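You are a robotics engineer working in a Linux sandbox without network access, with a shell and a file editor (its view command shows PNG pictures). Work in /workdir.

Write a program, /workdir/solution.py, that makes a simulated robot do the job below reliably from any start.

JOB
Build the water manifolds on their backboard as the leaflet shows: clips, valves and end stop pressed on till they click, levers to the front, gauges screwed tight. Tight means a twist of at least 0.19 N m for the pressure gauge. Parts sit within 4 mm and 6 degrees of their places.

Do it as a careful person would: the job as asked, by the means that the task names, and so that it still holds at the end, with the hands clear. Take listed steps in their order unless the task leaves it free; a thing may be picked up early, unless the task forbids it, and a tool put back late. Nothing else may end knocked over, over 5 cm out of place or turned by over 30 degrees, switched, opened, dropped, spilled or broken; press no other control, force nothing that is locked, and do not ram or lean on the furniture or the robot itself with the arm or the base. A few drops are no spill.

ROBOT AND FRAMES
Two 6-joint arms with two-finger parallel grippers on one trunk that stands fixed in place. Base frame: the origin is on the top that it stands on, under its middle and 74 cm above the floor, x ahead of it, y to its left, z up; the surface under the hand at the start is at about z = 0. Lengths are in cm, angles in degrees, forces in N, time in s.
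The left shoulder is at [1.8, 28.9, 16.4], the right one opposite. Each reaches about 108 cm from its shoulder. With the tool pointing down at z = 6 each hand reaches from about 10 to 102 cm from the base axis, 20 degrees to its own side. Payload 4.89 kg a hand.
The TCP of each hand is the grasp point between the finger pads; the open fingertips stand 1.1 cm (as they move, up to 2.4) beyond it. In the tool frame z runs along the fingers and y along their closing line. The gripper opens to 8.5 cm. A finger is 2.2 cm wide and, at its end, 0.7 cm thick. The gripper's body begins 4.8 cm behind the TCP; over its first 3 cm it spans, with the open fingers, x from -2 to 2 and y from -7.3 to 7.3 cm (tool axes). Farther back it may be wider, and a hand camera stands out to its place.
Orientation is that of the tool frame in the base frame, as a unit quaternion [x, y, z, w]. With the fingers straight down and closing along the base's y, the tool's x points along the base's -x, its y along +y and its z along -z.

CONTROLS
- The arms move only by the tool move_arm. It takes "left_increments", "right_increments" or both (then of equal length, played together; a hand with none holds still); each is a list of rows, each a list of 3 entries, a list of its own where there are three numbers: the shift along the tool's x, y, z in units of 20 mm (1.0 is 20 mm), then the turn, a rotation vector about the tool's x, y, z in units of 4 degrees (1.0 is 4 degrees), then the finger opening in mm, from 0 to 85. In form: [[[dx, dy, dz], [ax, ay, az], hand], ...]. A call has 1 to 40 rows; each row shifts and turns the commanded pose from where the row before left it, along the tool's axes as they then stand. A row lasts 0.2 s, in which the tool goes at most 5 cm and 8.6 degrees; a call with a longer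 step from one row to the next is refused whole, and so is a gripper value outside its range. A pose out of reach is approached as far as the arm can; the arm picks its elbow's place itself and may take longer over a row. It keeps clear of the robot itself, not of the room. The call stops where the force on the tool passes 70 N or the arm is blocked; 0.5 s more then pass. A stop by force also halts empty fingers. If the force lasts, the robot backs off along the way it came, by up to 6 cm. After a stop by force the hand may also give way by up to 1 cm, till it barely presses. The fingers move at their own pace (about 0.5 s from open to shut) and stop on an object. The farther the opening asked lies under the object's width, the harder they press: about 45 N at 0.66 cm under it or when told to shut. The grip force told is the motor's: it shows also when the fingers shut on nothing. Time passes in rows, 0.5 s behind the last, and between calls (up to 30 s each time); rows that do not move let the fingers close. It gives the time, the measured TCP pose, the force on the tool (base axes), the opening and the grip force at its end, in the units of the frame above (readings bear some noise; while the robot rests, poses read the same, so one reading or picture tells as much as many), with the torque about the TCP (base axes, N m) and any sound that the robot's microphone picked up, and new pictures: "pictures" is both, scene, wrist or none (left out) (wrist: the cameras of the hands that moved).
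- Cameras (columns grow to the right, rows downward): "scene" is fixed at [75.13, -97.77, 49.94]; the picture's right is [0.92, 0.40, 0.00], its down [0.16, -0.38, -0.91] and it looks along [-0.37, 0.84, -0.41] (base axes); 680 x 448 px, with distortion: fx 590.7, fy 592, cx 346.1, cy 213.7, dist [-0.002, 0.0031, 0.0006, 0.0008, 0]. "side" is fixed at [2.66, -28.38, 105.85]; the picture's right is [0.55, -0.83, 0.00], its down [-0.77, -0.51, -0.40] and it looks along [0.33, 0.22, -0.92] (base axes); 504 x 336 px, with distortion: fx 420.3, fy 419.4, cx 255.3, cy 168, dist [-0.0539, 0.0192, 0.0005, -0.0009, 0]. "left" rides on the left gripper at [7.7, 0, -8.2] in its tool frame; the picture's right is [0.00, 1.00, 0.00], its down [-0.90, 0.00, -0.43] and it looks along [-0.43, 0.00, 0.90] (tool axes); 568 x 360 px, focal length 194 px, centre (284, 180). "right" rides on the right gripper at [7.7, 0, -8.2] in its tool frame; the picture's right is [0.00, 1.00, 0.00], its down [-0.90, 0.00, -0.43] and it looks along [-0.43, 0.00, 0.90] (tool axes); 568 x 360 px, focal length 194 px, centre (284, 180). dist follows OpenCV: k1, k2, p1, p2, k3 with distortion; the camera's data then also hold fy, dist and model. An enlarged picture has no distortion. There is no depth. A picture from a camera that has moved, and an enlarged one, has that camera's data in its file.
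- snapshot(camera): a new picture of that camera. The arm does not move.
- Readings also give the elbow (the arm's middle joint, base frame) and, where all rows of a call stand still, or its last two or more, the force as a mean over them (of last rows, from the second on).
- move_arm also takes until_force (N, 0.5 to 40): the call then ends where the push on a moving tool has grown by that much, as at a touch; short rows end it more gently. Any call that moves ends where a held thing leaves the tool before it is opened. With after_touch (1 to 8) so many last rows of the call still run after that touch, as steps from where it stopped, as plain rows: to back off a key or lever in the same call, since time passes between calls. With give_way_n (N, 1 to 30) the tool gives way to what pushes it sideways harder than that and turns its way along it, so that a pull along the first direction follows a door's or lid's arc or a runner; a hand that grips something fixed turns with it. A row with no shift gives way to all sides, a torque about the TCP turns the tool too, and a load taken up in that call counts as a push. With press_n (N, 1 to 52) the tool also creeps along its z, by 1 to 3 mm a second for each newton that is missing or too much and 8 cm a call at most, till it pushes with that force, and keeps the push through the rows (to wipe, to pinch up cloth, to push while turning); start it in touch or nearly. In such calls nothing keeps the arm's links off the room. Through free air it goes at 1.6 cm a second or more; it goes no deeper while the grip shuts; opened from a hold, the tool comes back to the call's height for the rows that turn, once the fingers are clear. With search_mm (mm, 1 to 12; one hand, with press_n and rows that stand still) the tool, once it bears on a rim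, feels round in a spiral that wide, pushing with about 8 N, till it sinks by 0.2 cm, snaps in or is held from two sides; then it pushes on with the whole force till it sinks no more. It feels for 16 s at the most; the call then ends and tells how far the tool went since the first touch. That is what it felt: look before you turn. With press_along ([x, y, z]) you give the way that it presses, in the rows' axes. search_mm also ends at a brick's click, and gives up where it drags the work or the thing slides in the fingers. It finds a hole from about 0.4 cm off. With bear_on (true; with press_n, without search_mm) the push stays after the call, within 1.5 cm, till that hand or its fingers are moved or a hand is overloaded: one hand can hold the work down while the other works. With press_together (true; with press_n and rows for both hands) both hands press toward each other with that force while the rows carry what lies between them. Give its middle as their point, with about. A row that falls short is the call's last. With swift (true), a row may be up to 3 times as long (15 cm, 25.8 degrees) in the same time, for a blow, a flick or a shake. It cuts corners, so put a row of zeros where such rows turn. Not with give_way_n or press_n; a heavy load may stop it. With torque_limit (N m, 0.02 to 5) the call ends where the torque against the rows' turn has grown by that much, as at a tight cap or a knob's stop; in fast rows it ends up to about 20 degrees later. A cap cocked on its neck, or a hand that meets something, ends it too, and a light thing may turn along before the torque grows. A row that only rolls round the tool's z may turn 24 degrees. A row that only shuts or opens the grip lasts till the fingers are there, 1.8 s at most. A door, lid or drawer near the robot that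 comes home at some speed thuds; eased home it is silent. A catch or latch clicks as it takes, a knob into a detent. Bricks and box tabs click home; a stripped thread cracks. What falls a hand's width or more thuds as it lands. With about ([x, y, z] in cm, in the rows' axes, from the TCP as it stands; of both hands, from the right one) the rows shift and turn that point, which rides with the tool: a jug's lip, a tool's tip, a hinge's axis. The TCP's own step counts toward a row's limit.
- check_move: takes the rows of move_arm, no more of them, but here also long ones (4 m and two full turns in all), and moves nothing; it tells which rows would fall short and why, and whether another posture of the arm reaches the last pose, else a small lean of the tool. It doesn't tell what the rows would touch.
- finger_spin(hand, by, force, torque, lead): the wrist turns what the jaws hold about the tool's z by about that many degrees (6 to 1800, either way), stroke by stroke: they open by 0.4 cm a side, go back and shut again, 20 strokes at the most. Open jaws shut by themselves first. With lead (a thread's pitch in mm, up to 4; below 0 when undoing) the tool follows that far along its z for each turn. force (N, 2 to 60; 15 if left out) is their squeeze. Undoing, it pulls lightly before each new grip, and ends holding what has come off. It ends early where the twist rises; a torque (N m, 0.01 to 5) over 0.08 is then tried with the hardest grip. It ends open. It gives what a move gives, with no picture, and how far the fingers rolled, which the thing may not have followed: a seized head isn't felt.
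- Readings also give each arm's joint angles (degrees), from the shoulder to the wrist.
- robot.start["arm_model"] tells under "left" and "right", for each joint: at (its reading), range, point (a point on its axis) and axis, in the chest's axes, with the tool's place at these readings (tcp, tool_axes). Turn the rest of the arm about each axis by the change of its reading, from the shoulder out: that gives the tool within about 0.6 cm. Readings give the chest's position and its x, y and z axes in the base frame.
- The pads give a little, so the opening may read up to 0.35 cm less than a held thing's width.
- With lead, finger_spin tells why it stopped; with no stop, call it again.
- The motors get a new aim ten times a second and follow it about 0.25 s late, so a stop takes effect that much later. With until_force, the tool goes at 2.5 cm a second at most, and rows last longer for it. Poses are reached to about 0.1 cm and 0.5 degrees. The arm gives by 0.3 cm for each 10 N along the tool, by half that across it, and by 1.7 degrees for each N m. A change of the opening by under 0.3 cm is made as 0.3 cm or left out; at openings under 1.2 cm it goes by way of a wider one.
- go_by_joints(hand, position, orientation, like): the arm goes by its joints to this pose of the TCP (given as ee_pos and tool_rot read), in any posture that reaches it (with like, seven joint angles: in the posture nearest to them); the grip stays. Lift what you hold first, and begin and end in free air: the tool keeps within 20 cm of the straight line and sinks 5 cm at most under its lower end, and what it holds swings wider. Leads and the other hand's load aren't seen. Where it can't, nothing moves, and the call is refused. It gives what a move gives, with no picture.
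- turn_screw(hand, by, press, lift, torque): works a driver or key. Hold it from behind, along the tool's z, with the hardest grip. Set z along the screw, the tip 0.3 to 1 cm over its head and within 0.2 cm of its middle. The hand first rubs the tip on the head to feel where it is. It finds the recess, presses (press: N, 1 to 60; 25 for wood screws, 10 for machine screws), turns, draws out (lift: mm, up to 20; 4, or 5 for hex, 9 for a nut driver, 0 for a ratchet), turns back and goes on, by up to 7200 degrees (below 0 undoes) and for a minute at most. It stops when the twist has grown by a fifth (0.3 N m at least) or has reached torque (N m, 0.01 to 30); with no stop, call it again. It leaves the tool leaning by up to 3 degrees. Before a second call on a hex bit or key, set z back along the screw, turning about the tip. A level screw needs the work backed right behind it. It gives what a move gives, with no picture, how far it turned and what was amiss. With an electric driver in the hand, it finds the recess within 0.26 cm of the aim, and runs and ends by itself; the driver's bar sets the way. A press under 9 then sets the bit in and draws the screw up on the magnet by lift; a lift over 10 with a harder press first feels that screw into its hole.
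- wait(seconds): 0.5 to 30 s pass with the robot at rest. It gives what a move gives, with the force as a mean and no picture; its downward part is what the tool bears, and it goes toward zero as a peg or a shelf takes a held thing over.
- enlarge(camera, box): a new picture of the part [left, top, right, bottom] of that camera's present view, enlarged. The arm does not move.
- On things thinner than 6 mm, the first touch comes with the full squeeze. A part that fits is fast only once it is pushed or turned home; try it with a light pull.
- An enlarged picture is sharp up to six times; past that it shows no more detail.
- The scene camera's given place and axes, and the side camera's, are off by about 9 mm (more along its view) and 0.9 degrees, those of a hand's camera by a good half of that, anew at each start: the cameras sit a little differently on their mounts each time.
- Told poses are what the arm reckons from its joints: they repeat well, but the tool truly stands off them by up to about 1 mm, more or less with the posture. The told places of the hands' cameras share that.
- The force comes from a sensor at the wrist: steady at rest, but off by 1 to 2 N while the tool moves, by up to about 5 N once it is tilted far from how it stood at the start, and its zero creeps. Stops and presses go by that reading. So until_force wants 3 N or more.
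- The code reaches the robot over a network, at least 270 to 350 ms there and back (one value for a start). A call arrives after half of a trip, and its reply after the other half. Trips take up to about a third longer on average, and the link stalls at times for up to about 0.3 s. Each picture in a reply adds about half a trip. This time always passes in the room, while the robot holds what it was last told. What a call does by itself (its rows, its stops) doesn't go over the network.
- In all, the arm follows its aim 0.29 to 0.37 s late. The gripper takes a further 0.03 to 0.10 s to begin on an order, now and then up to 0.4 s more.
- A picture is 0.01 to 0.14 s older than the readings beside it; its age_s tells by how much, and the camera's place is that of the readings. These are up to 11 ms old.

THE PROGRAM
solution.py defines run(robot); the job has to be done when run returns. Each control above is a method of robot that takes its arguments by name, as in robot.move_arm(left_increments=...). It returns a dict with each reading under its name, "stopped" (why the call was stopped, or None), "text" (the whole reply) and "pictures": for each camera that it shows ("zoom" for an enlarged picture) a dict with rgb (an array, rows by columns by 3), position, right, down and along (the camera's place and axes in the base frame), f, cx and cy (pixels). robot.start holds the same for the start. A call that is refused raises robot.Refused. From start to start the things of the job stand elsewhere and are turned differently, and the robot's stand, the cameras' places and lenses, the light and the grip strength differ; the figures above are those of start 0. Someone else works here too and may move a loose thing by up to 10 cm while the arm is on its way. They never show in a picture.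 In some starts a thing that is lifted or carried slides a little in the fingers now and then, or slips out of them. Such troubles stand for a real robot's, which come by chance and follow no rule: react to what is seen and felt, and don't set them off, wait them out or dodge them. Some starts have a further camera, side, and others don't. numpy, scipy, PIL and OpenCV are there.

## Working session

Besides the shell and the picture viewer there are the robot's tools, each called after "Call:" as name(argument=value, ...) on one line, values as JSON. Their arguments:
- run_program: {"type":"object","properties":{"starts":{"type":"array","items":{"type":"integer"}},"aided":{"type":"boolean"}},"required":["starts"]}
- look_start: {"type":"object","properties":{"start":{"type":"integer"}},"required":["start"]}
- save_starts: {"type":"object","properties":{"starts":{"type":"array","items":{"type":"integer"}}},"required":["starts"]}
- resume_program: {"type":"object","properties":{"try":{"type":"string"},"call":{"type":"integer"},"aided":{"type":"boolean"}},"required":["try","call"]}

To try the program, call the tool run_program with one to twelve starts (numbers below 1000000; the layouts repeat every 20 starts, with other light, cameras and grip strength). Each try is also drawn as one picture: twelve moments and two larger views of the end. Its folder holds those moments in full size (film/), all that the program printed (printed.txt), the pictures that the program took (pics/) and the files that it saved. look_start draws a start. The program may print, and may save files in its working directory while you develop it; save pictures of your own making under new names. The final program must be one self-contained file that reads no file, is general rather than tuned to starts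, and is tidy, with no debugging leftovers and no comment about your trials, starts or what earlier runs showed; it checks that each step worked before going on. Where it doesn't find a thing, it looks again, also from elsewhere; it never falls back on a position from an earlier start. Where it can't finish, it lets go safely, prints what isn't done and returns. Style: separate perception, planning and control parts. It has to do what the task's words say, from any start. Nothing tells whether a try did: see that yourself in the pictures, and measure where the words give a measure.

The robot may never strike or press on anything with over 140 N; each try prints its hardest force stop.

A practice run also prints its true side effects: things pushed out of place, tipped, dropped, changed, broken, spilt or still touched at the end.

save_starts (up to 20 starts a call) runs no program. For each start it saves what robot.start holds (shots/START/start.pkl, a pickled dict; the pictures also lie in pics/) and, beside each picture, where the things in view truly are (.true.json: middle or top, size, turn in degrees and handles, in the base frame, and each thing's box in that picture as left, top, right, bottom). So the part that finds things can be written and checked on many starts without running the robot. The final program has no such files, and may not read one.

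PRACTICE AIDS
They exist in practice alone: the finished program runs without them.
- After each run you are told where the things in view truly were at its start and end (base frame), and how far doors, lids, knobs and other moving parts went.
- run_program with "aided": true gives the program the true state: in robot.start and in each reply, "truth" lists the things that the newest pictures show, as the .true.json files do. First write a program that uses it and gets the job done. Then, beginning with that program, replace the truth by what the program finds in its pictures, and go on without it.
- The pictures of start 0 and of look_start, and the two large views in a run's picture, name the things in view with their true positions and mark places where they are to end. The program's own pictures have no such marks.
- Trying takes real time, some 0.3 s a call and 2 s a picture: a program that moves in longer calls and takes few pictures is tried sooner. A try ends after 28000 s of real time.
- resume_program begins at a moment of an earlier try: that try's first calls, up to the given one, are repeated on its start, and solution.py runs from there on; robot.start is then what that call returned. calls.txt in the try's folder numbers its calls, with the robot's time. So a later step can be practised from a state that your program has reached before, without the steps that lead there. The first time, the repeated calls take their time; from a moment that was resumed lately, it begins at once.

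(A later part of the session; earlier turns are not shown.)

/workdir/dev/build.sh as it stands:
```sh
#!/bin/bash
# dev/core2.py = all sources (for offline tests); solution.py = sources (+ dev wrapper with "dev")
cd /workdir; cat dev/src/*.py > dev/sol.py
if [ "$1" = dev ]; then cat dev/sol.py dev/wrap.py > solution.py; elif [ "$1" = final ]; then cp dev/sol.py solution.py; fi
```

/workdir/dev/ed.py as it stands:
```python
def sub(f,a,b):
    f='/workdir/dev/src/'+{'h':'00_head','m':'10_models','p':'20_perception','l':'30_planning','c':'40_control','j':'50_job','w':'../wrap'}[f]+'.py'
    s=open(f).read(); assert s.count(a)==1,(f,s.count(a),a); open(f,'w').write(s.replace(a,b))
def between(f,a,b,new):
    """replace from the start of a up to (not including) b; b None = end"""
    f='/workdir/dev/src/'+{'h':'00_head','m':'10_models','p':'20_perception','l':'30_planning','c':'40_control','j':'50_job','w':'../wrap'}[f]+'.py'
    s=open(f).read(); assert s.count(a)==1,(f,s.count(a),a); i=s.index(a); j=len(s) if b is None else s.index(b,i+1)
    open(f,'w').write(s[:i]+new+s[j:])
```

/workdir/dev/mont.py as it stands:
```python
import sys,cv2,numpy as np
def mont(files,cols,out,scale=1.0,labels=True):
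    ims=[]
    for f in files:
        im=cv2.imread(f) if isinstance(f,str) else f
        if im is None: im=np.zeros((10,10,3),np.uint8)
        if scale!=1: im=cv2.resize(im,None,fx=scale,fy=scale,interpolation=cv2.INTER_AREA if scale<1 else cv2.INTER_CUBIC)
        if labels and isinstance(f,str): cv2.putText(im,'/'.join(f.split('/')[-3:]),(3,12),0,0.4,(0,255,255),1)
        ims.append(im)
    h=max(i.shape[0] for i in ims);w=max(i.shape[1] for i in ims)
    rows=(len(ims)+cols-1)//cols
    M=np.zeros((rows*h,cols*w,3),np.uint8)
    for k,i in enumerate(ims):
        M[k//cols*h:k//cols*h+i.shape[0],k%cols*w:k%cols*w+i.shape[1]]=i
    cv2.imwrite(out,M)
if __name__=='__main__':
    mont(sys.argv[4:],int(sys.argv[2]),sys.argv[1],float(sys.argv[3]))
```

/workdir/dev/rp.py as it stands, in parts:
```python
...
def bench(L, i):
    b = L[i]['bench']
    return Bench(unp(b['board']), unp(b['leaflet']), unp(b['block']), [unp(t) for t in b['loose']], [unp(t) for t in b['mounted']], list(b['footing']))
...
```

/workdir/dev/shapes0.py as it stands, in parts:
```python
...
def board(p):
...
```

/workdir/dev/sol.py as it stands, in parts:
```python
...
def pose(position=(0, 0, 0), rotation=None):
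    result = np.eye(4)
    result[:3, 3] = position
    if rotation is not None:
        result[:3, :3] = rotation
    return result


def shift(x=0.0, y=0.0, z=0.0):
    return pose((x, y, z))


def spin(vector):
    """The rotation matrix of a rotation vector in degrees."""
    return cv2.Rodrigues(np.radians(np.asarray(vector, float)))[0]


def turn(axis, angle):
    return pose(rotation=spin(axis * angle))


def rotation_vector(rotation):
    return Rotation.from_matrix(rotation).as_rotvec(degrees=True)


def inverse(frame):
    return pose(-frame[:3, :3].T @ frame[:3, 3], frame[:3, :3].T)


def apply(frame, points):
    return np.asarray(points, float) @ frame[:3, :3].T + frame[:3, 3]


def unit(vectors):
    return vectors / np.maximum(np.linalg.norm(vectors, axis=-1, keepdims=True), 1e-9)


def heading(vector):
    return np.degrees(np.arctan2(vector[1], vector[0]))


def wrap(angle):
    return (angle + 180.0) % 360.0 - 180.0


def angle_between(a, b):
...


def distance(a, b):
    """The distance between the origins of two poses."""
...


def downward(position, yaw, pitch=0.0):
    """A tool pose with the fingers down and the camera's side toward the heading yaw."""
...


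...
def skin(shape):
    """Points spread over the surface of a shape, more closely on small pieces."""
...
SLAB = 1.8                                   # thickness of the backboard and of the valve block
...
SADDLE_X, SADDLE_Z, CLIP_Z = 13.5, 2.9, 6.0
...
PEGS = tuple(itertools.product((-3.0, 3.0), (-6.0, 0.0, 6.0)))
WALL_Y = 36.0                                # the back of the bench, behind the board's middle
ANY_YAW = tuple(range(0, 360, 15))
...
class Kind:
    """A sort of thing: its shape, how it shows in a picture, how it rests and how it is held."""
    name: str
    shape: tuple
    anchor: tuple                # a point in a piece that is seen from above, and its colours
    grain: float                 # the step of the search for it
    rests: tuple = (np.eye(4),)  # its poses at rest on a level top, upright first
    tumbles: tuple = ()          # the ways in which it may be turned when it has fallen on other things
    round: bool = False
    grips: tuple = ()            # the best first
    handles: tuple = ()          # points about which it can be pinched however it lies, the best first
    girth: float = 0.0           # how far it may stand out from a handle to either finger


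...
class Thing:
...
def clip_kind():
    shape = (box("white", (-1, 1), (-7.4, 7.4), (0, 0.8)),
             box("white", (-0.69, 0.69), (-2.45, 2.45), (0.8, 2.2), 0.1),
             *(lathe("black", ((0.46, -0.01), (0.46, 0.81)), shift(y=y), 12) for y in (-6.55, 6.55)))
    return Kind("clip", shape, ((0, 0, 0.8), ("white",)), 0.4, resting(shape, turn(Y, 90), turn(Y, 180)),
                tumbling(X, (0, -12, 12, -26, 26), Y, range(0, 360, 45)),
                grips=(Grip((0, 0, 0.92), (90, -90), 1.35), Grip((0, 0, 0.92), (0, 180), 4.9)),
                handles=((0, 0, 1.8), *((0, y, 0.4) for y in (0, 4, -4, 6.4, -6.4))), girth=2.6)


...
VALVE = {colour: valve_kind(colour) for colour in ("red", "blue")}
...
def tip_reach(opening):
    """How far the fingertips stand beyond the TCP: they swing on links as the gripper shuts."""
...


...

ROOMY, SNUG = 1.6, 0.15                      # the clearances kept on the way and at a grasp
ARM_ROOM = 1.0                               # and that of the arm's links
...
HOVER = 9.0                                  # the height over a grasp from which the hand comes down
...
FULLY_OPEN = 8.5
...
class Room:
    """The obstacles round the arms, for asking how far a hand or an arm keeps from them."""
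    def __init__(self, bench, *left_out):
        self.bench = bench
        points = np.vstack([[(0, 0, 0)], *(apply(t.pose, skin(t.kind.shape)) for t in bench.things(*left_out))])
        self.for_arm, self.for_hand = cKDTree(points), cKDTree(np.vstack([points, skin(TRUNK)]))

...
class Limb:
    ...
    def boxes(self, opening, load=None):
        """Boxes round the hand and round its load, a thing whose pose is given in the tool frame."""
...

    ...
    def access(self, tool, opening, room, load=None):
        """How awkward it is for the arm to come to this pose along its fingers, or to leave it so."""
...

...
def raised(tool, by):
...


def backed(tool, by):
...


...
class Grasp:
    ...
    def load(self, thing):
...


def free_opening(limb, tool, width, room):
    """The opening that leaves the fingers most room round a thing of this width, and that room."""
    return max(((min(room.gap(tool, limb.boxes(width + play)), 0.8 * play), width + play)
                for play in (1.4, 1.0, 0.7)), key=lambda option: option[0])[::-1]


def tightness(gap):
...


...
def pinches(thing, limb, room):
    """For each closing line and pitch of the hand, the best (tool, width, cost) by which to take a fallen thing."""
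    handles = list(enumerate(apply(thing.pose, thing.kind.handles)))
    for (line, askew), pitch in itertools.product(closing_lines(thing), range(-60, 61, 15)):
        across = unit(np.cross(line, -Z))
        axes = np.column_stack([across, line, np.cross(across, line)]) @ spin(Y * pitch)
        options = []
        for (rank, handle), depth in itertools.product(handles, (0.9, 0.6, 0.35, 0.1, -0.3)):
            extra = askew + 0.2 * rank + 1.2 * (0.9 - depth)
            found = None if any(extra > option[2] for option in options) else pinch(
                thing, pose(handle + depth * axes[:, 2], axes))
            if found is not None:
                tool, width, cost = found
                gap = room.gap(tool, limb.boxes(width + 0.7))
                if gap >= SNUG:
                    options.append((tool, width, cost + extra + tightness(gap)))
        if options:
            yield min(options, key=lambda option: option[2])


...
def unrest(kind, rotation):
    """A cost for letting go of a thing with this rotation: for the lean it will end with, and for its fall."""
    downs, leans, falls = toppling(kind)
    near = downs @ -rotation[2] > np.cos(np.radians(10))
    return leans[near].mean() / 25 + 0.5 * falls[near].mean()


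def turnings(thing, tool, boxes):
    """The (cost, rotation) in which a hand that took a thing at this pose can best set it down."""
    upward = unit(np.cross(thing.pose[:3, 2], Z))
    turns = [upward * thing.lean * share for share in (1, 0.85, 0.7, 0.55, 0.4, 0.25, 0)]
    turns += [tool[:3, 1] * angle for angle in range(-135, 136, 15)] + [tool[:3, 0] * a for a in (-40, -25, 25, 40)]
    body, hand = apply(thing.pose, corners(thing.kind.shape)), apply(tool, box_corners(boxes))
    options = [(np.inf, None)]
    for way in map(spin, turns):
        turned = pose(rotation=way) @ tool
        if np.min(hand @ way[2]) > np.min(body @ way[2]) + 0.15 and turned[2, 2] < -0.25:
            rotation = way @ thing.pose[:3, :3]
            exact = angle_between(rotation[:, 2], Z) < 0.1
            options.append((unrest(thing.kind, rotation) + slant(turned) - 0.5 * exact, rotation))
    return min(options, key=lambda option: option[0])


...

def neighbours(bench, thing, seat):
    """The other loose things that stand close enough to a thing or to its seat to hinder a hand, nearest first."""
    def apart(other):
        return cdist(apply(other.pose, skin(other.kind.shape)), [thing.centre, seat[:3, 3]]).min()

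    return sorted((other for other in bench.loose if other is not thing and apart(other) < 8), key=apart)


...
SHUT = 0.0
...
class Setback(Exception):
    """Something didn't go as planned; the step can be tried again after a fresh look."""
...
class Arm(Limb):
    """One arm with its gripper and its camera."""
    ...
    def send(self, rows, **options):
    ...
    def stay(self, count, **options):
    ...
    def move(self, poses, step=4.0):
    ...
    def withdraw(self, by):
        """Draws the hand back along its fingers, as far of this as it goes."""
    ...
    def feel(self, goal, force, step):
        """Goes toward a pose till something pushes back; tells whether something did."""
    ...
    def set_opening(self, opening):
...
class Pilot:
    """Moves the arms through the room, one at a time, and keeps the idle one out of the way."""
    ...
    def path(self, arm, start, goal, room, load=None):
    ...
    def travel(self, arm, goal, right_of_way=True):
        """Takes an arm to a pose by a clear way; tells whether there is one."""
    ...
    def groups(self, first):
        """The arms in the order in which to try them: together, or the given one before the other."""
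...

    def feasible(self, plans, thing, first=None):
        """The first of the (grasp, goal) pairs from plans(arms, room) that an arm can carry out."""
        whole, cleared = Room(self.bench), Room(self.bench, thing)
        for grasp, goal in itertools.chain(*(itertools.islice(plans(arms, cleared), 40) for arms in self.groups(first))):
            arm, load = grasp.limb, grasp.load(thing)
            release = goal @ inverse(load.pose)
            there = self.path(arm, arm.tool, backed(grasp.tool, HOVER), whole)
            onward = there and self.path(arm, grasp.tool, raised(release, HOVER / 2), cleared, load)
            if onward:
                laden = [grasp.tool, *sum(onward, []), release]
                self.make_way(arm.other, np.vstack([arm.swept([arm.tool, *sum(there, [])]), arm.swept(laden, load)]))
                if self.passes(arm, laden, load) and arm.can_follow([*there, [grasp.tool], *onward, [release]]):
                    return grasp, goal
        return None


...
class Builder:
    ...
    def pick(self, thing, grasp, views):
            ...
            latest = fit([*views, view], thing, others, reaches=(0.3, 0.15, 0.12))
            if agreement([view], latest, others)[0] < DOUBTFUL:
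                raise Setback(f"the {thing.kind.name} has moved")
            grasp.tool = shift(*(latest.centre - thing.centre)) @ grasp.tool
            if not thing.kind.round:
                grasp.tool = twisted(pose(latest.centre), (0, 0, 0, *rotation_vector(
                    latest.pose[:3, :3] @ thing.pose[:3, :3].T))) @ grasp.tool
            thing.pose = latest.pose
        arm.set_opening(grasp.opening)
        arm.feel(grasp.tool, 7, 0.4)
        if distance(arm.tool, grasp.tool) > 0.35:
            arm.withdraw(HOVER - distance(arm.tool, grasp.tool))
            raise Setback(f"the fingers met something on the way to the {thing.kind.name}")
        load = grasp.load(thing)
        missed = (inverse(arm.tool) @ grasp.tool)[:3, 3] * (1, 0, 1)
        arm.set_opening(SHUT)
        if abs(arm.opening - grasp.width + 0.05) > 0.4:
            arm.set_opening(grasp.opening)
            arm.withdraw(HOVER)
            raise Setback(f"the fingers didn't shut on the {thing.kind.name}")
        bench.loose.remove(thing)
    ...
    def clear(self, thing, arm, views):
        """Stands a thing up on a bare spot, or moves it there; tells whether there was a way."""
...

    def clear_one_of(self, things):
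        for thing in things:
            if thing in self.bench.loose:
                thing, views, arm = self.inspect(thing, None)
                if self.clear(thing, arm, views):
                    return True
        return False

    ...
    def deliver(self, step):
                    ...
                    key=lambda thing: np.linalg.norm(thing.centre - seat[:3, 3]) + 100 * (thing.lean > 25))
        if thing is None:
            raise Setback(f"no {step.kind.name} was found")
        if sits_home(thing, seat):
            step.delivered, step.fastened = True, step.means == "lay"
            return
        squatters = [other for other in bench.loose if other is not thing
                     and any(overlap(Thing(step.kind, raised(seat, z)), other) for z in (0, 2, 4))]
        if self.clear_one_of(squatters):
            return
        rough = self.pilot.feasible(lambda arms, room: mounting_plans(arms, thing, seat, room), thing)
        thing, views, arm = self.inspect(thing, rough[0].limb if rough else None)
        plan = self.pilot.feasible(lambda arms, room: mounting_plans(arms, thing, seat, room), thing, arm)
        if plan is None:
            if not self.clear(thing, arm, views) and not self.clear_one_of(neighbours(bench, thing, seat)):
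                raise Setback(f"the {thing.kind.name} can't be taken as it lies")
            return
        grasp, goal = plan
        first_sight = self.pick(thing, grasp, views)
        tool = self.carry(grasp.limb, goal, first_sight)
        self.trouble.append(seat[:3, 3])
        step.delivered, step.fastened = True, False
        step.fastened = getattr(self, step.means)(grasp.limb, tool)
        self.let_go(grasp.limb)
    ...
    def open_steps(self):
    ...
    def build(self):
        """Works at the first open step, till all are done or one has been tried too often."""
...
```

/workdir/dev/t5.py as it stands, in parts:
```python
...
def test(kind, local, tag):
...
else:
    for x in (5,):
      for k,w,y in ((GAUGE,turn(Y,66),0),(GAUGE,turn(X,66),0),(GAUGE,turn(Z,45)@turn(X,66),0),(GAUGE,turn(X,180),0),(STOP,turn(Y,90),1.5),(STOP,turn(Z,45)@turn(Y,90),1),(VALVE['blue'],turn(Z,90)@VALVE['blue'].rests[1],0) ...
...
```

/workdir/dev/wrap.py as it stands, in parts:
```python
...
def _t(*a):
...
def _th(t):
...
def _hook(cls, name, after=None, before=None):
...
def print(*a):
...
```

```bash
cd /workdir && cat > /tmp/e4.py <<'EOF'
import sys; sys.path.insert(0,'dev')
from ed import *
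sub('l','np.cos(np.radians(10))','np.cos(np.radians(14))')
sub('l','- 0.5 * exact','- 0.8 * exact')
EOF
python3 /tmp/e4.py; dev/build.sh; cd dev; python3 - <<'EOF'
from rp import *
L=load('023_start5'); i=[k for k,d in enumerate(L) if d['call']<=505][-1]; print(L[i]['call'], L[i]['tool'][:3,3]); b=bench(L,i)
src=open('sol.py').read().split('def run(robot)')[0]+'''
def run(robot):
    B=np.array(%r); T=dict(tool=np.array(%r))
    def rows(goal,op,step=3.0):
        last=T['tool']; ch=inverse(last)@goal; sh,tw=ch[:3,3],rotation_vector(ch[:3,:3]); n=int(max(np.linalg.norm(sh)/step,np.linalg.norm(tw)/8))+1
        return [[(sh@spin(tw*k/n)/n/2).tolist(),(tw/n/4).tolist(),op] for k in range(n)]
    def go(r,**o):
        a=robot.move_arm(right_increments=r,**o); T['tool']=pose(a['right_ee_pos'],Rotation.from_quat(a['right_tool_rot']).as_matrix()); return a
    go([[[0,0,0],[0,0,0],15]]*3)
    at=lambda z:B@downward((6,0,z+tip_reach(3.5)),0)
    go(rows(at(22),15))
    for z in (5.7,5.3,4.9,4.4,3.8,3.2,2.6):
        go(rows(at(z),15,1.0)); go(rows(at(z),15,1.0))
        a=go([[[0,0,0],[0,0,0],55]]*4); print(z, apply(inverse(B),T['tool'][:3,3]).round(2), a['right_gripper_width'], a['right_contact_force'], a['stopped'])
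        go([[[0,0,0],[0,0,0],15]]*3)
    go(rows(at(20),15))
'''%(b.board.pose.tolist(),L[i]['tool'].tolist())
open('../solution.py','w').write(src)
EOF
grep -n "^ *50[2-6]" ../runs/023_start5/calls.txt | cut -c1-100
```

```text
505 [ 40.91 -16.4   21.13]
502:502 865.7 s check_move
503:503 867.7 s move_arm
504:504 869.0 s move_arm
505:505 869.3 s enlarge
506:506 870.6 s check_move
```

Call:
resume_program(try="023_start5", call=505)

```text
start 5: the program ran to its end; ended at 922 s after 31 calls; force stops 0; side effects: none; picture: runs/025_start5/film.png
truly, at the start (base frame, cm): hot manifold middle [23.8, -17.4, 2.8], turned -47.0 degrees; cold manifold middle [15.3, -21.2, 2.8], turned -39.0 degrees; saddle clip middle [50.5, -32.3, 1.1], turned -19.0 degrees; saddle clip middle [63.7, -37.0, 1.1], turned -17.0 degrees; ball valve middle [8.1, 16.4, 6.0], turned -73.0 degrees; ball valve middle [15.5, 12.4, 6.0], turned -73.0 degrees; ball valve middle [19.6, 19.8, 6.0], turned -73.0 degrees; ball valve middle [9.8, 10.6, 6.0], turned -73.0 degrees; ball valve middle [21.3, 14.1, 6.0], turned -73.0 degrees; end stop middle [14.3, 18.2, 3.3], turned -73.0 degrees; pressure gauge middle [50.8, -43.4, 2.1], turned -39.0 degrees; pressure gauge middle [71.0, -28.7, 2.1], turned -54.0 degrees; manifold leaflet middle [52.9, 6.7, 13.3], turned -43.0 degrees
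truly, at the end (base frame, cm): hot manifold middle [40.7, -7.1, 5.7], turned -45.0 degrees; cold manifold middle [34.7, -13.2, 5.7], turned -45.0 degrees; saddle clip middle [29.0, -1.4, 7.1], turned -45.0 degrees; saddle clip middle [48.1, -20.5, 7.1], turned -45.0 degrees; ball valve middle [36.0, -15.0, 10.7], turned -45.0 degrees; ball valve middle [28.9, -7.9, 10.7], turned -45.0 degrees; ball valve middle [32.5, -11.5, 10.7], turned -45.0 degrees; ball valve middle [38.4, -5.4, 10.7], turned -45.0 degrees; ball valve middle [34.9, -1.9, 10.7], turned -45.0 degrees; end stop middle [42.3, -8.7, 8.0], turned -157.0 degrees; pressure gauge middle [50.8, -43.4, 2.1], turned -39.0 degrees; pressure gauge middle [71.0, -28.7, 2.1], turned -54.0 degrees; manifold leaflet middle [52.9, 6.7, 13.3], turned -43.0 degrees
5.7 [13.36 -7.84 31.38] 5.45 [0.1, -0.4, 0.0] None
5.3 [13.36 -7.84 31.38] 5.45 [0.0, -0.5, 0.0] None
4.9 [13.36 -7.84 31.38] 5.45 [0.1, -0.4, 0.1] None
4.4 [13.36 -7.84 31.38] 5.45 [0.0, -0.5, 0.2] None
3.8 [13.36 -7.84 31.38] 5.45 [0.0, -0.5, -0.1] None
3.2 [13.36 -7.84 31.38] 5.45 [0.1, -0.5, 0.1] None
2.6 [13.36 -7.84 31.38] 5.45 [0.1, -0.7, -0.1] None
```

```bash
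cd /workdir && python3 - <<'EOF'
s=open('solution.py').read(); a,b=s.split('def run(robot)')
open('solution.py','w').write(a+'def run(robot)'+b.replace('right_','left_').replace("a['stopped'])","str(a['stopped'])[:60])").replace("tip_reach(3.5)),0)","tip_reach(3.5)),0)"))
EOF
grep -B3 -A1 "attempt gauge on the hot" runs/023_start5/trace.txt | cut -c1-150
```

```text
[492 851s]    move_a l {'press_n': 36} p [36.33, -14.7, 15.28] F [-2.6, 1.8, 30.9] Mz 0.01 w 1.52   
[493 853s]    move_a l {'press_n': 50} p [36.28, -14.66, 14.52] F [-8.2, 4.9, 48.2] Mz 0.02 w 1.52  snap 
[505 869s]  seat v93 [ 0.05 -0.01  0.    0.2 ] 0.83 [('ball v', [36.0, -15.0, 10.7], -45.0, 0)] ideal [ 35.97 -15.04  10.7 ]
[505 869s] == attempt gauge on the hot manifold
[508 878s]    park left [32. 27. 54.] ok
```

Call:
resume_program(try="023_start5", call=505)

```text
start 5: the program ran to its end; ended at 926 s after 31 calls; force stops 0; side effects: none; picture: runs/026_start5/film.png
truly, at the start (base frame, cm): hot manifold middle [23.8, -17.4, 2.8], turned -47.0 degrees; cold manifold middle [15.3, -21.2, 2.8], turned -39.0 degrees; saddle clip middle [50.5, -32.3, 1.1], turned -19.0 degrees; saddle clip middle [63.7, -37.0, 1.1], turned -17.0 degrees; ball valve middle [8.1, 16.4, 6.0], turned -73.0 degrees; ball valve middle [15.5, 12.4, 6.0], turned -73.0 degrees; ball valve middle [19.6, 19.8, 6.0], turned -73.0 degrees; ball valve middle [9.8, 10.6, 6.0], turned -73.0 degrees; ball valve middle [21.3, 14.1, 6.0], turned -73.0 degrees; end stop middle [14.3, 18.2, 3.3], turned -73.0 degrees; pressure gauge middle [50.8, -43.4, 2.1], turned -39.0 degrees; pressure gauge middle [71.0, -28.7, 2.1], turned -54.0 degrees; manifold leaflet middle [52.9, 6.7, 13.3], turned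 -43.0 degrees
truly, at the end (base frame, cm): hot manifold middle [40.8, -7.1, 5.7], turned -45.0 degrees; cold manifold middle [34.7, -13.2, 5.7], turned -45.0 degrees; saddle clip middle [29.0, -1.4, 7.1], turned -45.0 degrees; saddle clip middle [48.1, -20.5, 7.1], turned -45.0 degrees; ball valve middle [35.9, -15.1, 10.7], turned -45.0 degrees; ball valve middle [28.9, -8.0, 10.7], turned -45.0 degrees; ball valve middle [32.4, -11.5, 10.7], turned -45.0 degrees; ball valve middle [38.5, -5.4, 10.7], turned -45.0 degrees; ball valve middle [35.0, -1.9, 10.7], turned -45.0 degrees; end stop middle [42.3, -8.7, 8.0], turned -157.0 degrees; pressure gauge middle [50.8, -43.4, 2.1], turned -39.0 degrees; pressure gauge middle [71.0, -28.7, 2.1], turned -54.0 degrees; manifold leaflet middle [52.9, 6.7, 13.3], turned -43.0 degrees; valve block middle [15.1, 15.4, 1.4], turned -74.0 degrees
5.7 [ 5.98  0.39 17.48] 5.52 [0.5, -1.0, 0.4] None
5.3 [ 6.03  0.61 14.41] 5.52 [-0.2, -0.8, 0.5] None
4.9 [ 6.    0.68 11.7 ] 5.52 [0.2, -0.9, 1.0] None
4.4 [ 5.98  0.82 10.06] 5.52 [0.2, -0.3, 0.7] None
3.8 [6.   0.91 8.86] 5.52 [0.4, -1.3, 0.5] None
3.2 [5.96 0.86 8.13] 5.55 [-1.9, -1.6, 0.7] None
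2.6 [6.03 0.97 7.45] 5.64 [-1.0, -2.3, 2.6] None
```

```bash
cd /workdir && python3 - <<'EOF'
s=open('solution.py').read()
s=s.replace("tip_reach(3.5)),0)","tip_reach(3.5)),180)").replace("    go(rows(at(22),15))\n","    for k in range(3): a=go(rows(at(22),15)[:40]); print(a['stopped'], a['left_joint angles'], apply(inverse(B),T['tool'][:3,3]).round(2))\n").replace("(5.7,5.3,4.9,4.4,3.8,3.2,2.6)","(5.7,5.3,4.8,4.2,3.4,2.6)")
open('solution.py','w').write(s)
EOF
```

```text
(no output)
```

Call:
resume_program(try="023_start5", call=505)

```text
start 5: the program ran to its end; ended at 927 s after 29 calls; force stops 0; side effects: none; picture: runs/027_start5/film.png
truly, at the start (base frame, cm): hot manifold middle [23.8, -17.4, 2.8], turned -47.0 degrees; cold manifold middle [15.3, -21.2, 2.8], turned -39.0 degrees; saddle clip middle [50.5, -32.3, 1.1], turned -19.0 degrees; saddle clip middle [63.7, -37.0, 1.1], turned -17.0 degrees; ball valve middle [8.1, 16.4, 6.0], turned -73.0 degrees; ball valve middle [15.5, 12.4, 6.0], turned -73.0 degrees; ball valve middle [19.6, 19.8, 6.0], turned -73.0 degrees; ball valve middle [9.8, 10.6, 6.0], turned -73.0 degrees; ball valve middle [21.3, 14.1, 6.0], turned -73.0 degrees; end stop middle [14.3, 18.2, 3.3], turned -73.0 degrees; pressure gauge middle [50.8, -43.4, 2.1], turned -39.0 degrees; pressure gauge middle [71.0, -28.7, 2.1], turned -54.0 degrees; manifold leaflet middle [52.9, 6.7, 13.3], turned -43.0 degrees
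truly, at the end (base frame, cm): hot manifold middle [40.7, -7.1, 5.7], turned -45.0 degrees; cold manifold middle [34.7, -13.2, 5.7], turned -45.0 degrees; saddle clip middle [29.0, -1.4, 7.1], turned -45.0 degrees; saddle clip middle [48.1, -20.5, 7.1], turned -45.0 degrees; ball valve middle [35.9, -15.1, 10.7], turned -45.0 degrees; ball valve middle [28.9, -8.0, 10.7], turned -45.0 degrees; ball valve middle [32.4, -11.5, 10.7], turned -45.0 degrees; ball valve middle [38.5, -5.4, 10.7], turned -45.0 degrees; ball valve middle [34.9, -1.9, 10.7], turned -45.0 degrees; end stop middle [42.3, -8.6, 8.0], turned -157.0 degrees; pressure gauge middle [50.8, -43.4, 2.1], turned -39.0 degrees; pressure gauge middle [71.0, -28.7, 2.1], turned -54.0 degrees; manifold leaflet middle [52.9, 6.7, 13.3], turned -43.0 degrees
None [46.0, 25.5, 0.0, 73.7, 98.7, 90.1, 0.9] [ 6.08 -0.05 24.24]
None [45.9, 25.0, 0.0, 74.3, 99.4, 90.0, 0.9] [ 5.980e+00 -2.000e-02  2.435e+01]
None [45.9, 25.0, 0.0, 74.3, 99.4, 90.0, 0.8] [ 6.01  0.05 24.34]
5.7 [ 5.96 -0.02  8.  ] 5.52 [0.3, -1.0, 0.1] None
5.3 [6.08 0.04 7.56] 5.6 [-0.3, 0.4, -1.7] None
4.8 [ 6.02 -0.02  7.23] 5.72 [0.3, -1.1, 2.7] None
4.2 [ 5.97 -0.07  6.58] 5.68 [-0.1, -1.0, 2.5] None
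3.4 [ 6.07 -0.04  5.88] 5.68 [0.3, 0.6, 3.4] None
2.6 [5.99 0.06 4.93] 2.96 [-1.0, -2.0, 0.9] None
```

```bash
cd /workdir && cat > /tmp/e5.py <<'EOF'
import sys; sys.path.insert(0,'dev')
from ed import *
sub('l','ROOMY, SNUG = 1.6, 0.15 ','ROOMY, SNUG = 1.6, 0.1  ')
sub('l','for play in (1.4, 1.0, 0.7)), key','for play in (1.4, 1.0, 0.7, 0.5)), key')
sub('l','limb.boxes(width + 0.7))\n','limb.boxes(width + 0.5)) - 0.1 * (extra < 0)\n') if 0 else None
sub('l','''                gap = room.gap(tool, limb.boxes(width + 0.7))
''','''                gap = room.gap(tool, limb.boxes(width + 0.5))
''')
sub('m','*((0, y, 0.4) for y in (0, 4, -4, 6.4, -6.4))','*((0, y, 0.4) for y in (4, -4, 6.4, -6.4, 0))')
sub('m','''however it lies, the best first
''','''however it lies; the last is for tight places
''')
sub('m','''WALL_Y = 36.0 ''','''OPEN_X = 5.0                                 # where a hand has most room between the two manifolds
WALL_Y = 36.0 ''')
sub('l','def neighbours(','''def way_out(thing, room):
    """The level shift that takes a hemmed-in thing to where a hand has more room."""
    board, points = room.bench.board.pose, apply(thing.pose, skin(thing.kind.shape))
    if np.all(np.abs(apply(inverse(board), thing.centre)) < (SADDLE_X, 3, CLIP_Z)):
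        return (apply(board, (OPEN_X, 0, 0)) - apply(thing.pose, thing.kind.handles[-1])) * (1, 1, 0)
    walls = room.for_hand.data[room.for_hand.data[:, 2] > points[:, 2].min() + 0.5]
    gaps, nearest = cKDTree(walls).query(points)
    return 4 * unit(np.sum((points - walls[nearest]) / (gaps[:, None] + 0.3) ** 3, axis=0) * (1, 1, 0))


def dragging_plans(limbs, thing, way, room):
    """(limb, tool) pairs for shut fingertips to rest on a low thing and draw it along, the best first."""
    points, options = apply(thing.pose, skin(thing.kind.shape)), []
    if np.ptp(points[:, 2]) > 6:
        return []
    crests = [points[np.argmax(points[:, 2] - 3 * np.linalg.norm(points[:, :2] - handle[:2], axis=1) ** 2)]
              for handle in apply(thing.pose, thing.kind.handles)]
    yaws = heading(room.bench.board.pose[:, 0]) + np.arange(0, 360, 30)
    stances = [(0, edge) for edge in (0, 0.6, -0.6)] + [(pitch, np.sign(pitch)) for pitch in (15, -15, 28, -28)]
    for crest, yaw, (pitch, edge), limb in itertools.product(crests, yaws, stances, limbs):
        tool = downward(crest, yaw, pitch) @ shift(x=edge, z=-tip_reach(SHUT))
        gap = min(room.gap(shift(*(share * way - 0.3 * Z)) @ tool, limb.boxes(SHUT)) for share in np.linspace(0, 1, 6))
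        if gap >= 0:
            cost = tightness(gap) + abs(edge) + 0.3 * np.linalg.norm(crest - thing.centre)
            options.append((cost + limb.access(tool, FULLY_OPEN, room), limb, tool))
    return [option[1:] for option in sorted(options, key=lambda option: option[0]) if np.isfinite(option[0])]


def neighbours(''')
sub('j','''    def clear_one_of(self''','''    def drag(self, thing):
        """Draws a thing that the fingers can't get round to more open ground; tells whether there was a way."""
        room = Room(self.bench, thing)
        way = way_out(thing, room)
        for arm, tool in dragging_plans(self.pilot.arms, thing, way, room)[:8]:
            if self.pilot.travel(arm, backed(tool, HOVER)):
                arm.set_opening(SHUT)
                if arm.feel(raised(tool, 1.0), 5, 0.4):
                    arm.withdraw(HOVER / 2)
                    raise Setback(f"the fingers met something on the way to the {thing.kind.name}")
                arm.feel(raised(tool, -0.8), 4, 0.12)
                start = raised(arm.tool, -0.2)
                arm.send(arm.rows([start, shift(*way) @ start], 0.4), until_force=25)
                thing.pose = shift(*((arm.tool - start)[:3, 3] * (1, 1, 0))) @ thing.pose
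                arm.withdraw(HOVER)
                return True
        return False

    def clear_one_of(self''')
sub('j','''                if self.clear(thing, arm, views):
                    return True
''','''                if self.clear(thing, arm, views) or (insist and self.drag(thing)):
                    return True
''')
sub('j','def clear_one_of(self, things):','def clear_one_of(self, things, insist=False):')
sub('j','if self.clear_one_of(squatters):','if self.clear_one_of(squatters, insist=True):')
sub('j','''            if not self.clear(thing, arm, views) and not self.clear_one_of(neighbours(bench, thing, seat)):
''','''            if not (self.clear(thing, arm, views) or self.clear_one_of(neighbours(bench, thing, seat))
                    or self.drag(thing)):
''')
sub('j','''            arm.withdraw(HOVER - distance(arm.tool, grasp.tool))
''','''            self.pilot.misses.append(grasp.tool)
            arm.withdraw(HOVER - distance(arm.tool, grasp.tool))
''')
sub('j','''            arm.set_opening(grasp.opening)
            arm.withdraw(HOVER)
''','''            self.pilot.misses.append(grasp.tool)
            arm.set_opening(grasp.opening)
            arm.withdraw(HOVER)
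''')
sub('c','''        self.bench = bench
        left, right''','''        self.bench = bench
        self.misses = []                     # tool poses at which a grasp has failed
        left, right''')
sub('c','''        for grasp, goal in itertools.chain(*(itertools.islice(plans(arms, cleared), 40) for arms in self.groups(first))):
            arm, load''','''        for grasp, goal in itertools.chain(*(itertools.islice(filter(self.unspoilt, plans(arms, cleared)), 40)
                                             for arms in self.groups(first))):
            arm, load''')
sub('c','''    def feasible(self''','''    def unspoilt(self, plan):
        """Whether a plan's grasp is unlike any that has failed twice."""
        tool = plan[0].tool
        return sum(distance(tool, miss) < 0.7 and np.abs(np.abs(tool - miss)[:3, 2]).max() < 0.3
                   and abs(tool[:3, 1] @ miss[:3, 1]) > 0.95 for miss in self.misses) < 2

    def feasible(self''')
sub('c','np.abs(np.abs(tool - miss)[:3, 2]).max() < 0.3','angle_between(tool[:3, 2], miss[:3, 2]) < 18')
open('dev/wrap.py','a').write('''
_hook(Builder, 'drag', lambda r, s, t: _t(' DRAG', r, _th(t)))
_hook(Builder, 'put_down', before=lambda s, a, tool: _t(' put_down', _th(Thing(a.load.kind, tool @ a.load.pose)), 'tilt %.0f' % angle_between(tool[:3, 2], -Z)))
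if DROP:
    _rng = np.random.default_rng(); _dr = dict(mode=None, done={})
    _carry, _send = Builder.carry, Arm.send
    def _spill(a, rows):
        rows = [[r[0], r[1], min(85, 10 * a.opening + 25)] for r in rows]; load, a.load = a.load, None
        _t('DROP', load.kind.name, _dr['mode'], 'at', apply(inverse(_st['b'].bench.board.pose), (a.tool @ load.pose)[:3, 3])); _dr['mode'] = None
        _send(a, rows); a.stay(3); a.load = load; a.stay(1)
    def _send2(a, rows, **o):
        if _dr['mode'] == 'way' and a.load is not None and not o and len(rows) > 2 and np.hypot(*(a.tool[:3, :3] @ np.sum([r[0] for r in rows], 0))[:2]) > 2:
            k = int(_rng.integers(1, len(rows))); _send(a, rows[:k]); _spill(a, (rows[k:] + [[[0, 0, 0], [0, 0, 0], 0]] * 2)[:2])
        return _send(a, rows, **o)
    def _carry2(s, a, goal, first):
        step = s.open_steps()[0]; key = step.name
        if key not in _dr['done'] and any(w in key for w in DROP[2]):
            _dr['done'][key] = 1
            if _rng.random() < DROP[0]: _dr['mode'] = _rng.choice(DROP[1])
        tool = _carry(s, a, goal, first)
        if _dr['mode'] == 'trough' and step.on is not None:
            y = apply(inverse(s.bench.board.pose), goal[:3, 3])[1]
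            a.move([raised(a.tool, 5)]); a.move([shift(*(s.bench.board.pose[:3, 1] * -y + _rng.normal(size=3) * (.8, .8, 0))) @ a.tool @ turn(Y, _rng.uniform(-20, 20))])
        elif _dr['mode']: a.move([shift(*(_rng.normal(size=3) * (.3, .3, 0))) @ a.tool])
        if _dr['mode']: _spill(a, [[[0, 0, 0], [0, 0, 0], 0]] * 2)
        return tool
    Builder.carry, Arm.send = _carry2, _send2
''')
open('dev/build.sh','w').write('''#!/bin/bash
# dev/sol.py = all sources (offline tests); solution.py = sources (+ dev wrapper with "dev" [DROP tuple: (p, modes, name parts)])
cd /workdir; cat dev/src/*.py > dev/sol.py
if [ "$1" = dev ]; then (cat dev/sol.py; echo "DROP = ${2:-None}"; cat dev/wrap.py) > solution.py; elif [ "$1" = final ]; then cp dev/sol.py solution.py; fi
''')
EOF
python3 /tmp/e5.py && dev/build.sh && cd dev && cat >> t5.py <<'EOF'
if sys.argv[2]=='trough':
    V=VALVE['blue']
    for x,y,w in ((5,0,turn(Z,90)@V.rests[1]),(5,.4,turn(Z,-90)@V.rests[2]),(-4,1.5,turn(Z,90)@V.rests[1]),(-8,-1.5,turn(Z,-90)@V.rests[1])):
        loc=shift(x,y,SLAB)@w@shift(z=-8.3); test(V,loc,'spigot %s %s'%(x,y))
        b=bench(L,i); P=Pilot(link,b); t=Thing(V,b.board.pose@loc); b.loose=[t]; room=Room(b,t); c=time.time(); way=way_out(t,room); pl=dragging_plans(P.arms,t,way,room)
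        print('  drag',way@b.board.pose[:3,:3],len(pl),pl and (inverse(b.board.pose)@pl[0][1])[:3].T.round(2).tolist(),time.time()-c)
EOF
sed -i 's/^    for x in (5,):/    for x in ():/' t5.py; python3 t5.py 8 trough
```

```text
spigot 5 0             lean  90-> 90 unrest 3.8 tilt  0-> 0 w 1.6 op 2.1 cost 2.9 tip [-0.6 -0.2  8.3] line [-0.3  1.  -0. ] r 10.6s
  drag [-0. -0. -0.] 263 [[-0.5, 0.87, -0.0], [0.87, 0.5, 0.0], [0.0, 0.0, -1.0], [2.02, 0.19, 6.68]] 7.91767144203186
spigot 5 0.4           lean  90-> 90 unrest 3.7 tilt  0-> 0 w 1.6 op 2.1 cost 6.6 tip [ 0.9 -0.3  8.3] line [-0.3 -1.   0. ] l 9.5s
  drag [-0.  -0.4 -0. ] 616 [[-0.87, 0.5, -0.0], [0.5, 0.87, 0.0], [0.0, 0.0, -1.0], [9.12, 0.59, 6.68]] 9.79181456565857
spigot -4 1.5          NONE 11.5s
  drag [ 9.  -1.5  0. ] 0 [] 10.678829431533813
spigot -8 -1.5         NONE 10.6s
  drag [13.   1.5  0. ] 0 [] 6.657782554626465
```

```bash
cd /workdir && cat > /tmp/e6.py <<'EOF'
import sys; sys.path.insert(0,'dev')
from ed import *
between('l','def way_out(','def neighbours(','''def ways_out(thing, room):
    """Level shifts that take a hemmed-in thing to where a hand has more room, the best first."""
    board, points = room.bench.board.pose, apply(thing.pose, skin(thing.kind.shape))
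    if np.all(np.abs(apply(inverse(board), thing.centre)) < (SADDLE_X, 3, CLIP_Z)):
        x, y, _ = apply(inverse(board) @ thing.pose, thing.kind.handles[-1])
        ways = ((OPEN_X - x, -y, 0), (OPEN_X - x, 0, 0), (0, -y, 0), (3, 0, 0))
        return [board[:3, :3] @ way for way in ways if np.linalg.norm(way) > 0.3]
    walls = room.for_hand.data[room.for_hand.data[:, 2] > points[:, 2].min() + 0.5]
    gaps, nearest = cKDTree(walls).query(points)
    away = unit(np.sum((points - walls[nearest]) / (gaps[:, None] + 0.3) ** 3, axis=0) * (1, 1, 0))
    return [4 * away, 2 * away]


def dragging_plans(limbs, thing, room):
    """(limb, tool, way) for shut fingertips to rest on a low thing and draw it along, the best first."""
    points = apply(thing.pose, skin(thing.kind.shape))
    crests = [points[np.argmax(points[:, 2] - 3 * np.linalg.norm(points[:, :2] - handle[:2], axis=1) ** 2)]
              for handle in apply(thing.pose, thing.kind.handles)]
    yaws = heading(room.bench.board.pose[:, 0]) + np.arange(0, 360, 45)
    stances = [(0, 0), *((side * pitch, side) for side in (1, -1) for pitch in (0, 7, 14, 22, 30))]
    for way in ways_out(thing, room) if np.ptp(points[:, 2]) < 6 else ():
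        options = []
        for crest, yaw, (pitch, edge), limb in itertools.product(crests, yaws, stances, limbs):
            tool = downward(crest, yaw, pitch) @ shift(x=0.8 * edge, z=-tip_reach(SHUT))
            stations = (shift(*(share * way - 0.2 * Z)) @ tool for share in np.linspace(0, 1, 7))
            if all(room.gap(station, limb.boxes(SHUT)) > 0 for station in stations):
                cost = tightness(room.gap(tool, limb.boxes(SHUT))) + abs(edge) + 0.3 * np.linalg.norm(crest - thing.centre)
                options.append((cost + limb.access(tool, FULLY_OPEN, room), limb, tool))
        options.sort(key=lambda option: option[0])
        yield from [(limb, tool, way) for cost, limb, tool in options if np.isfinite(cost)][:6]


''')
sub('j','''        room = Room(self.bench, thing)
        way = way_out(thing, room)
        for arm, tool in dragging_plans(self.pilot.arms, thing, way, room)[:8]:
''','''        for arm, tool, way in dragging_plans(self.pilot.arms, thing, Room(self.bench, thing)):
''')
EOF
python3 /tmp/e6.py && dev/build.sh dev "(0.5, ('way','way','hover','trough'), ('manifold','clip','valve','stop'))" && cd dev && python3 - <<'EOF'
s=open('t5.py').read()
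s=s[:s.index("    for x,y,w in ((5,0")]+'''    for x,y,w in ((-4,1.5,turn(Z,90)@V.rests[1]),(-4,-1.5,turn(Z,90)@V.rests[1]),(-8,-1.5,turn(Z,-90)@V.rests[1]),(-8,1.5,turn(Z,-90)@V.rests[1]),(-11,0,turn(Z,-90)@V.rests[1])):
        loc=shift(x,y,SLAB)@w@shift(z=-8.3)
        b=bench(L,i); P=Pilot(link,b); t=Thing(V,b.board.pose@loc); b.loose=[t]; room=Room(b,t); c=time.time(); pl=next(dragging_plans(P.arms,t,room),None)
        print('  drag',x,y,pl and (pl[2]@b.board.pose[:3,:3],(inverse(b.board.pose)@pl[1])[:3].T.round(2).tolist()),round(time.time()-c))
'''
open('t5.py','w').write(s)
EOF
python3 t5.py 8 trough
```

```text
  drag -4 1.5 None 9
  drag -4 -1.5 None 7
  drag -8 -1.5 (array([-0. ,  1.5, -0. ]), [[0.0, 1.0, 0.0], [1.0, -0.0, 0.0], [0.0, 0.0, -1.0], [-0.84, -1.38, 6.68]]) 5
  drag -8 1.5 None 8
  drag -11 0 (array([16., -0.,  0.]), [[0.0, -0.99, -0.12], [-1.0, 0.0, -0.0], [0.0, 0.12, -0.99], [-6.12, 0.3, 6.76]]) 2
```

Call:
run_program(starts=[1,4], aided=true)

```text
start 1: the program ran to its end; ended at 3074 s after 3482 calls; force stops 0; side effects: none; picture: runs/028_start1/film.png
truly, at the start (base frame, cm): hot manifold middle [29.9, -19.7, 2.8], turned -53.0 degrees; cold manifold middle [18.1, -25.5, 2.8], turned -50.0 degrees; saddle clip middle [55.3, -32.1, 1.1], turned -50.0 degrees; saddle clip middle [63.7, -35.9, 1.1], turned -52.0 degrees; ball valve middle [7.5, 7.3, 6.0], turned -43.0 degrees; ball valve middle [16.0, 7.6, 6.0], turned -43.0 degrees; ball valve middle [15.7, 16.1, 6.0], turned -43.0 degrees; ball valve middle [11.9, 3.2, 6.0], turned -43.0 degrees; ball valve middle [20.1, 12.0, 6.0], turned -43.0 degrees; end stop middle [10.2, 13.1, 3.3], turned 53.0 degrees; pressure gauge middle [61.3, -49.9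, 2.1], turned -179.0 degrees; pressure gauge middle [77.6, -26.8, 2.1], turned -48.0 degrees; manifold leaflet middle [57.1, 1.7, 13.3], turned -41.0 degrees
truly, at the end (base frame, cm): hot manifold middle [40.7, -7.1, 5.7], turned -45.0 degrees; cold manifold middle [34.8, -13.3, 5.7], turned -45.0 degrees; saddle clip middle [29.0, -1.4, 7.1], turned -45.0 degrees; saddle clip middle [48.1, -20.5, 7.1], turned -45.0 degrees; ball valve middle [28.9, -8.1, 10.7], turned -49.0 degrees; ball valve middle [-3.9, 14.5, 1.1], turned -165.0 degrees; ball valve middle [32.5, -11.5, 10.7], turned -45.0 degrees; ball valve middle [38.4, -5.4, 10.7], turned -45.0 degrees; ball valve middle [35.0, -1.8, 10.8], turned -45.0 degrees; end stop middle [42.3, -8.6, 8.0], turned -52.0 degrees; pressure gauge middle [61.3, -49.9, 2.1], turned -179.0 degrees; pressure gauge middle [77.6, -26.8, 2.1], turned -48.0 degrees; manifold leaflet middle [57.1, 1.7, 13.3], turned -41.0 degrees; valve block middle [14.1, 10.0, 1.4], turned -43.0 degrees
not done: blue valve on outlet 3, gauge on the hot manifold, | setbacks 11
cpu 774s views 205

start 4: the program ran to its end; ended at 59 s after 42 calls; force stops 0; side effects: none; picture: runs/028_start4/film.png
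truly, at the start (base frame, cm): hot manifold middle [29.2, -16.4, 2.8], turned -45.0 degrees; cold manifold middle [17.2, -17.0, 2.8], turned -45.0 degrees; saddle clip middle [45.4, -34.0, 1.1], turned -70.0 degrees; saddle clip middle [59.0, -34.3, 1.1], turned -63.0 degrees; ball valve middle [10.9, 11.8, 6.0], turned -51.0 degrees; ball valve middle [19.4, 10.9, 6.0], turned -51.0 degrees; ball valve middle [20.2, 19.4, 6.0], turned -51.0 degrees; ball valve middle [14.8, 7.1, 6.0], turned -51.0 degrees; ball valve middle [24.0, 14.8, 6.0], turned -51.0 degrees; end stop middle [15.9, 15.9, 3.3], turned -51.0 degrees; pressure gauge middle [48.5, -43.4, 2.1], turned -15.0 degrees; pressure gauge middle [64.0, -48.1, 2.1], turned 33.0 degrees; manifold leaflet middle [54.0, 2.2, 13.3], turned -49.0 degrees; valve block middle [17.8, 13.5, 1.4], turned -51.0 degrees
truly, at the end (base frame, cm): hot manifold middle [29.2, -16.4, 2.8], turned -45.0 degrees; cold manifold middle [17.2, -17.0, 2.8], turned -45.0 degrees; saddle clip middle [45.4, -34.0, 1.1], turned -70.0 degrees; saddle clip middle [59.0, -34.3, 1.1], turned -63.0 degrees; ball valve middle [10.9, 11.8, 6.0], turned -51.0 degrees; ball valve middle [19.4, 10.9, 6.0], turned -51.0 degrees; ball valve middle [20.2, 19.4, 6.0], turned -51.0 degrees; ball valve middle [14.8, 7.1, 6.0], turned -51.0 degrees; ball valve middle [24.0, 14.8, 6.0], turned -51.0 degrees; end stop middle [15.9, 15.9, 3.3], turned -51.0 degrees; pressure gauge middle [48.5, -43.4, 2.1], turned -15.0 degrees; pressure gauge middle [64.0, -48.1, 2.1], turned 33.0 degrees; manifold leaflet middle [54.0, 2.2, 13.3], turned -49.0 degrees; valve block middle [17.8, 13.5, 1.4], turned -51.0 degrees
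not done: hot manifold, cold manifold, left clip, right clip | setbacks 1
cpu 2s views 10
```

```bash
cd /workdir; cut -c1-200 runs/028_start4/trace.txt | head -20; echo; grep -e PRINT -e DROP -e DRAG -e put_down -e "== attempt" runs/028_start1/trace.txt | cut -c1-170
```

```text
[5 6s]    park left [42. 15. 42.] ok
[7 6s] board v1 backboard c=[ 40.29 -10.69   3.6 ] yaw=-43.6 lean=0.0 s=0.45
[14 17s]    park left [32. 27. 54.] ok
[18 21s] leaflet v3 leaflet c=[53.56  2.8  13.25] yaw=-49.6 lean=0.0 s=0.58
[42 59s] PRINT stopped: the right camera couldn't be calibrated
[42 59s] PRINT not done: hot manifold, cold manifold, left clip, right clip, red valve on outlet 1, red valve on outlet 2, end stop on outlet 3, blue valve on outlet 1, blue valve on outlet 2, blue va

[110 176s] == attempt hot manifold
[147 248s] == attempt cold manifold
[191 336s] == attempt left clip
[232 408s] == attempt right clip
[255 439s] DROP clip way at [33.77  0.29 12.63]
[258 443s] PRINT right clip: the clip slipped out of the fingers
[259 445s] == attempt right clip
[305 518s] == attempt red valve on outlet 1
[346 583s] == attempt red valve on outlet 2
[384 643s] == attempt end stop on outlet 3
[407 676s] PRINT end stop on outlet 3: the end stop slipped out of the fingers
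[408 678s] == attempt end stop on outlet 3
[446 750s] PRINT end stop on outlet 3: the end stop slipped out of the fingers
[446 750s] == attempt end stop on outlet 3
[501 835s] == attempt blue valve on outlet 1
[522 863s] PRINT blue valve on outlet 1: the blue valve slipped out of the fingers
[523 864s] == attempt blue valve on outlet 1
[553 909s] DROP blue valve way at [-17.13  -2.24  12.78]
[556 913s] PRINT blue valve on outlet 1: the blue valve slipped out of the fingers
[556 913s] == attempt blue valve on outlet 1
[626 1042s] == attempt blue valve on outlet 2
[666 1116s] == attempt blue valve on outlet 3
[689 1171s] DROP blue valve way at [-18.44  -7.11  14.8 ]
[692 1175s] PRINT blue valve on outlet 3: the blue valve slipped out of the fingers
[693 1176s] == attempt blue valve on outlet 3
[1836 1736s]  DRAG False blue valve c=[-2.02 12.86  1.05] yaw=-146.1 lean=89.0 s=0.79
[1836 1736s] PRINT blue valve on outlet 3: the blue valve can't be taken as it lies
[1837 1767s] == attempt blue valve on outlet 3
[2000 1787s]  DRAG False blue valve c=[-1.99 13.02  1.05] yaw=-145.3 lean=89.0 s=0.75
[2000 1787s] PRINT blue valve on outlet 3: the blue valve can't be taken as it lies
[2013 1916s] == attempt blue valve on outlet 3
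[2075 1964s]  DRAG False blue valve c=[-2.01 13.1   1.14] yaw=-132.5 lean=84.9 s=0.74
[2075 1964s] PRINT blue valve on outlet 3: the blue valve can't be taken as it lies
[2075 1964s] == attempt blue valve on outlet 3
[2568 2244s]  DRAG False blue valve c=[-1.98 12.91  1.2 ] yaw=-146.3 lean=89.0 s=0.77
[2568 2244s] PRINT blue valve on outlet 3: the blue valve can't be taken as it lies
[2569 2304s] == attempt blue valve on outlet 3
[3175 2617s]  put_down blue valve c=[-3.99 14.48  1.13] yaw=-167.1 lean=90.6 s=1.00 tilt 2
[3179 2626s] == attempt blue valve on outlet 3
[3275 2726s] PRINT blue valve on outlet 3: the blue valve slipped out of the fingers
[3284 2738s] == attempt blue valve on outlet 3
[3316 2793s]  put_down blue valve c=[-3.99 14.48  1.09] yaw=-164.8 lean=90.0 s=1.00 tilt 2
[3320 2802s] == attempt blue valve on outlet 3
[3343 2839s]  put_down blue valve c=[-3.99 14.48  1.09] yaw=-164.8 lean=90.0 s=1.00 tilt 2
[3347 2847s] == attempt blue valve on outlet 3
[3370 2884s]  put_down blue valve c=[-3.99 14.48  1.34] yaw=-153.5 lean=87.0 s=1.00 tilt 1
[3374 2894s] == attempt blue valve on outlet 3
[3397 2930s]  put_down blue valve c=[-3.99 14.48  1.39] yaw=-149.0 lean=86.6 s=1.00 tilt 3
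[3401 2939s] == attempt blue valve on outlet 3
[3424 2975s]  put_down blue valve c=[-3.99 14.48  1.37] yaw=-152.6 lean=86.4 s=1.00 tilt 2
[3428 2984s] == attempt blue valve on outlet 3
[3450 3019s]  put_down blue valve c=[-3.99 14.48  1.09] yaw=-164.8 lean=90.0 s=1.00 tilt 2
[3454 3028s] == attempt blue valve on outlet 3
[3477 3063s]  put_down blue valve c=[-3.99 14.48  1.32] yaw=-154.5 lean=87.1 s=1.00 tilt 0
[3482 3074s] PRINT not done: blue valve on outlet 3, gauge on the hot manifold, gauge on the cold manifold
```

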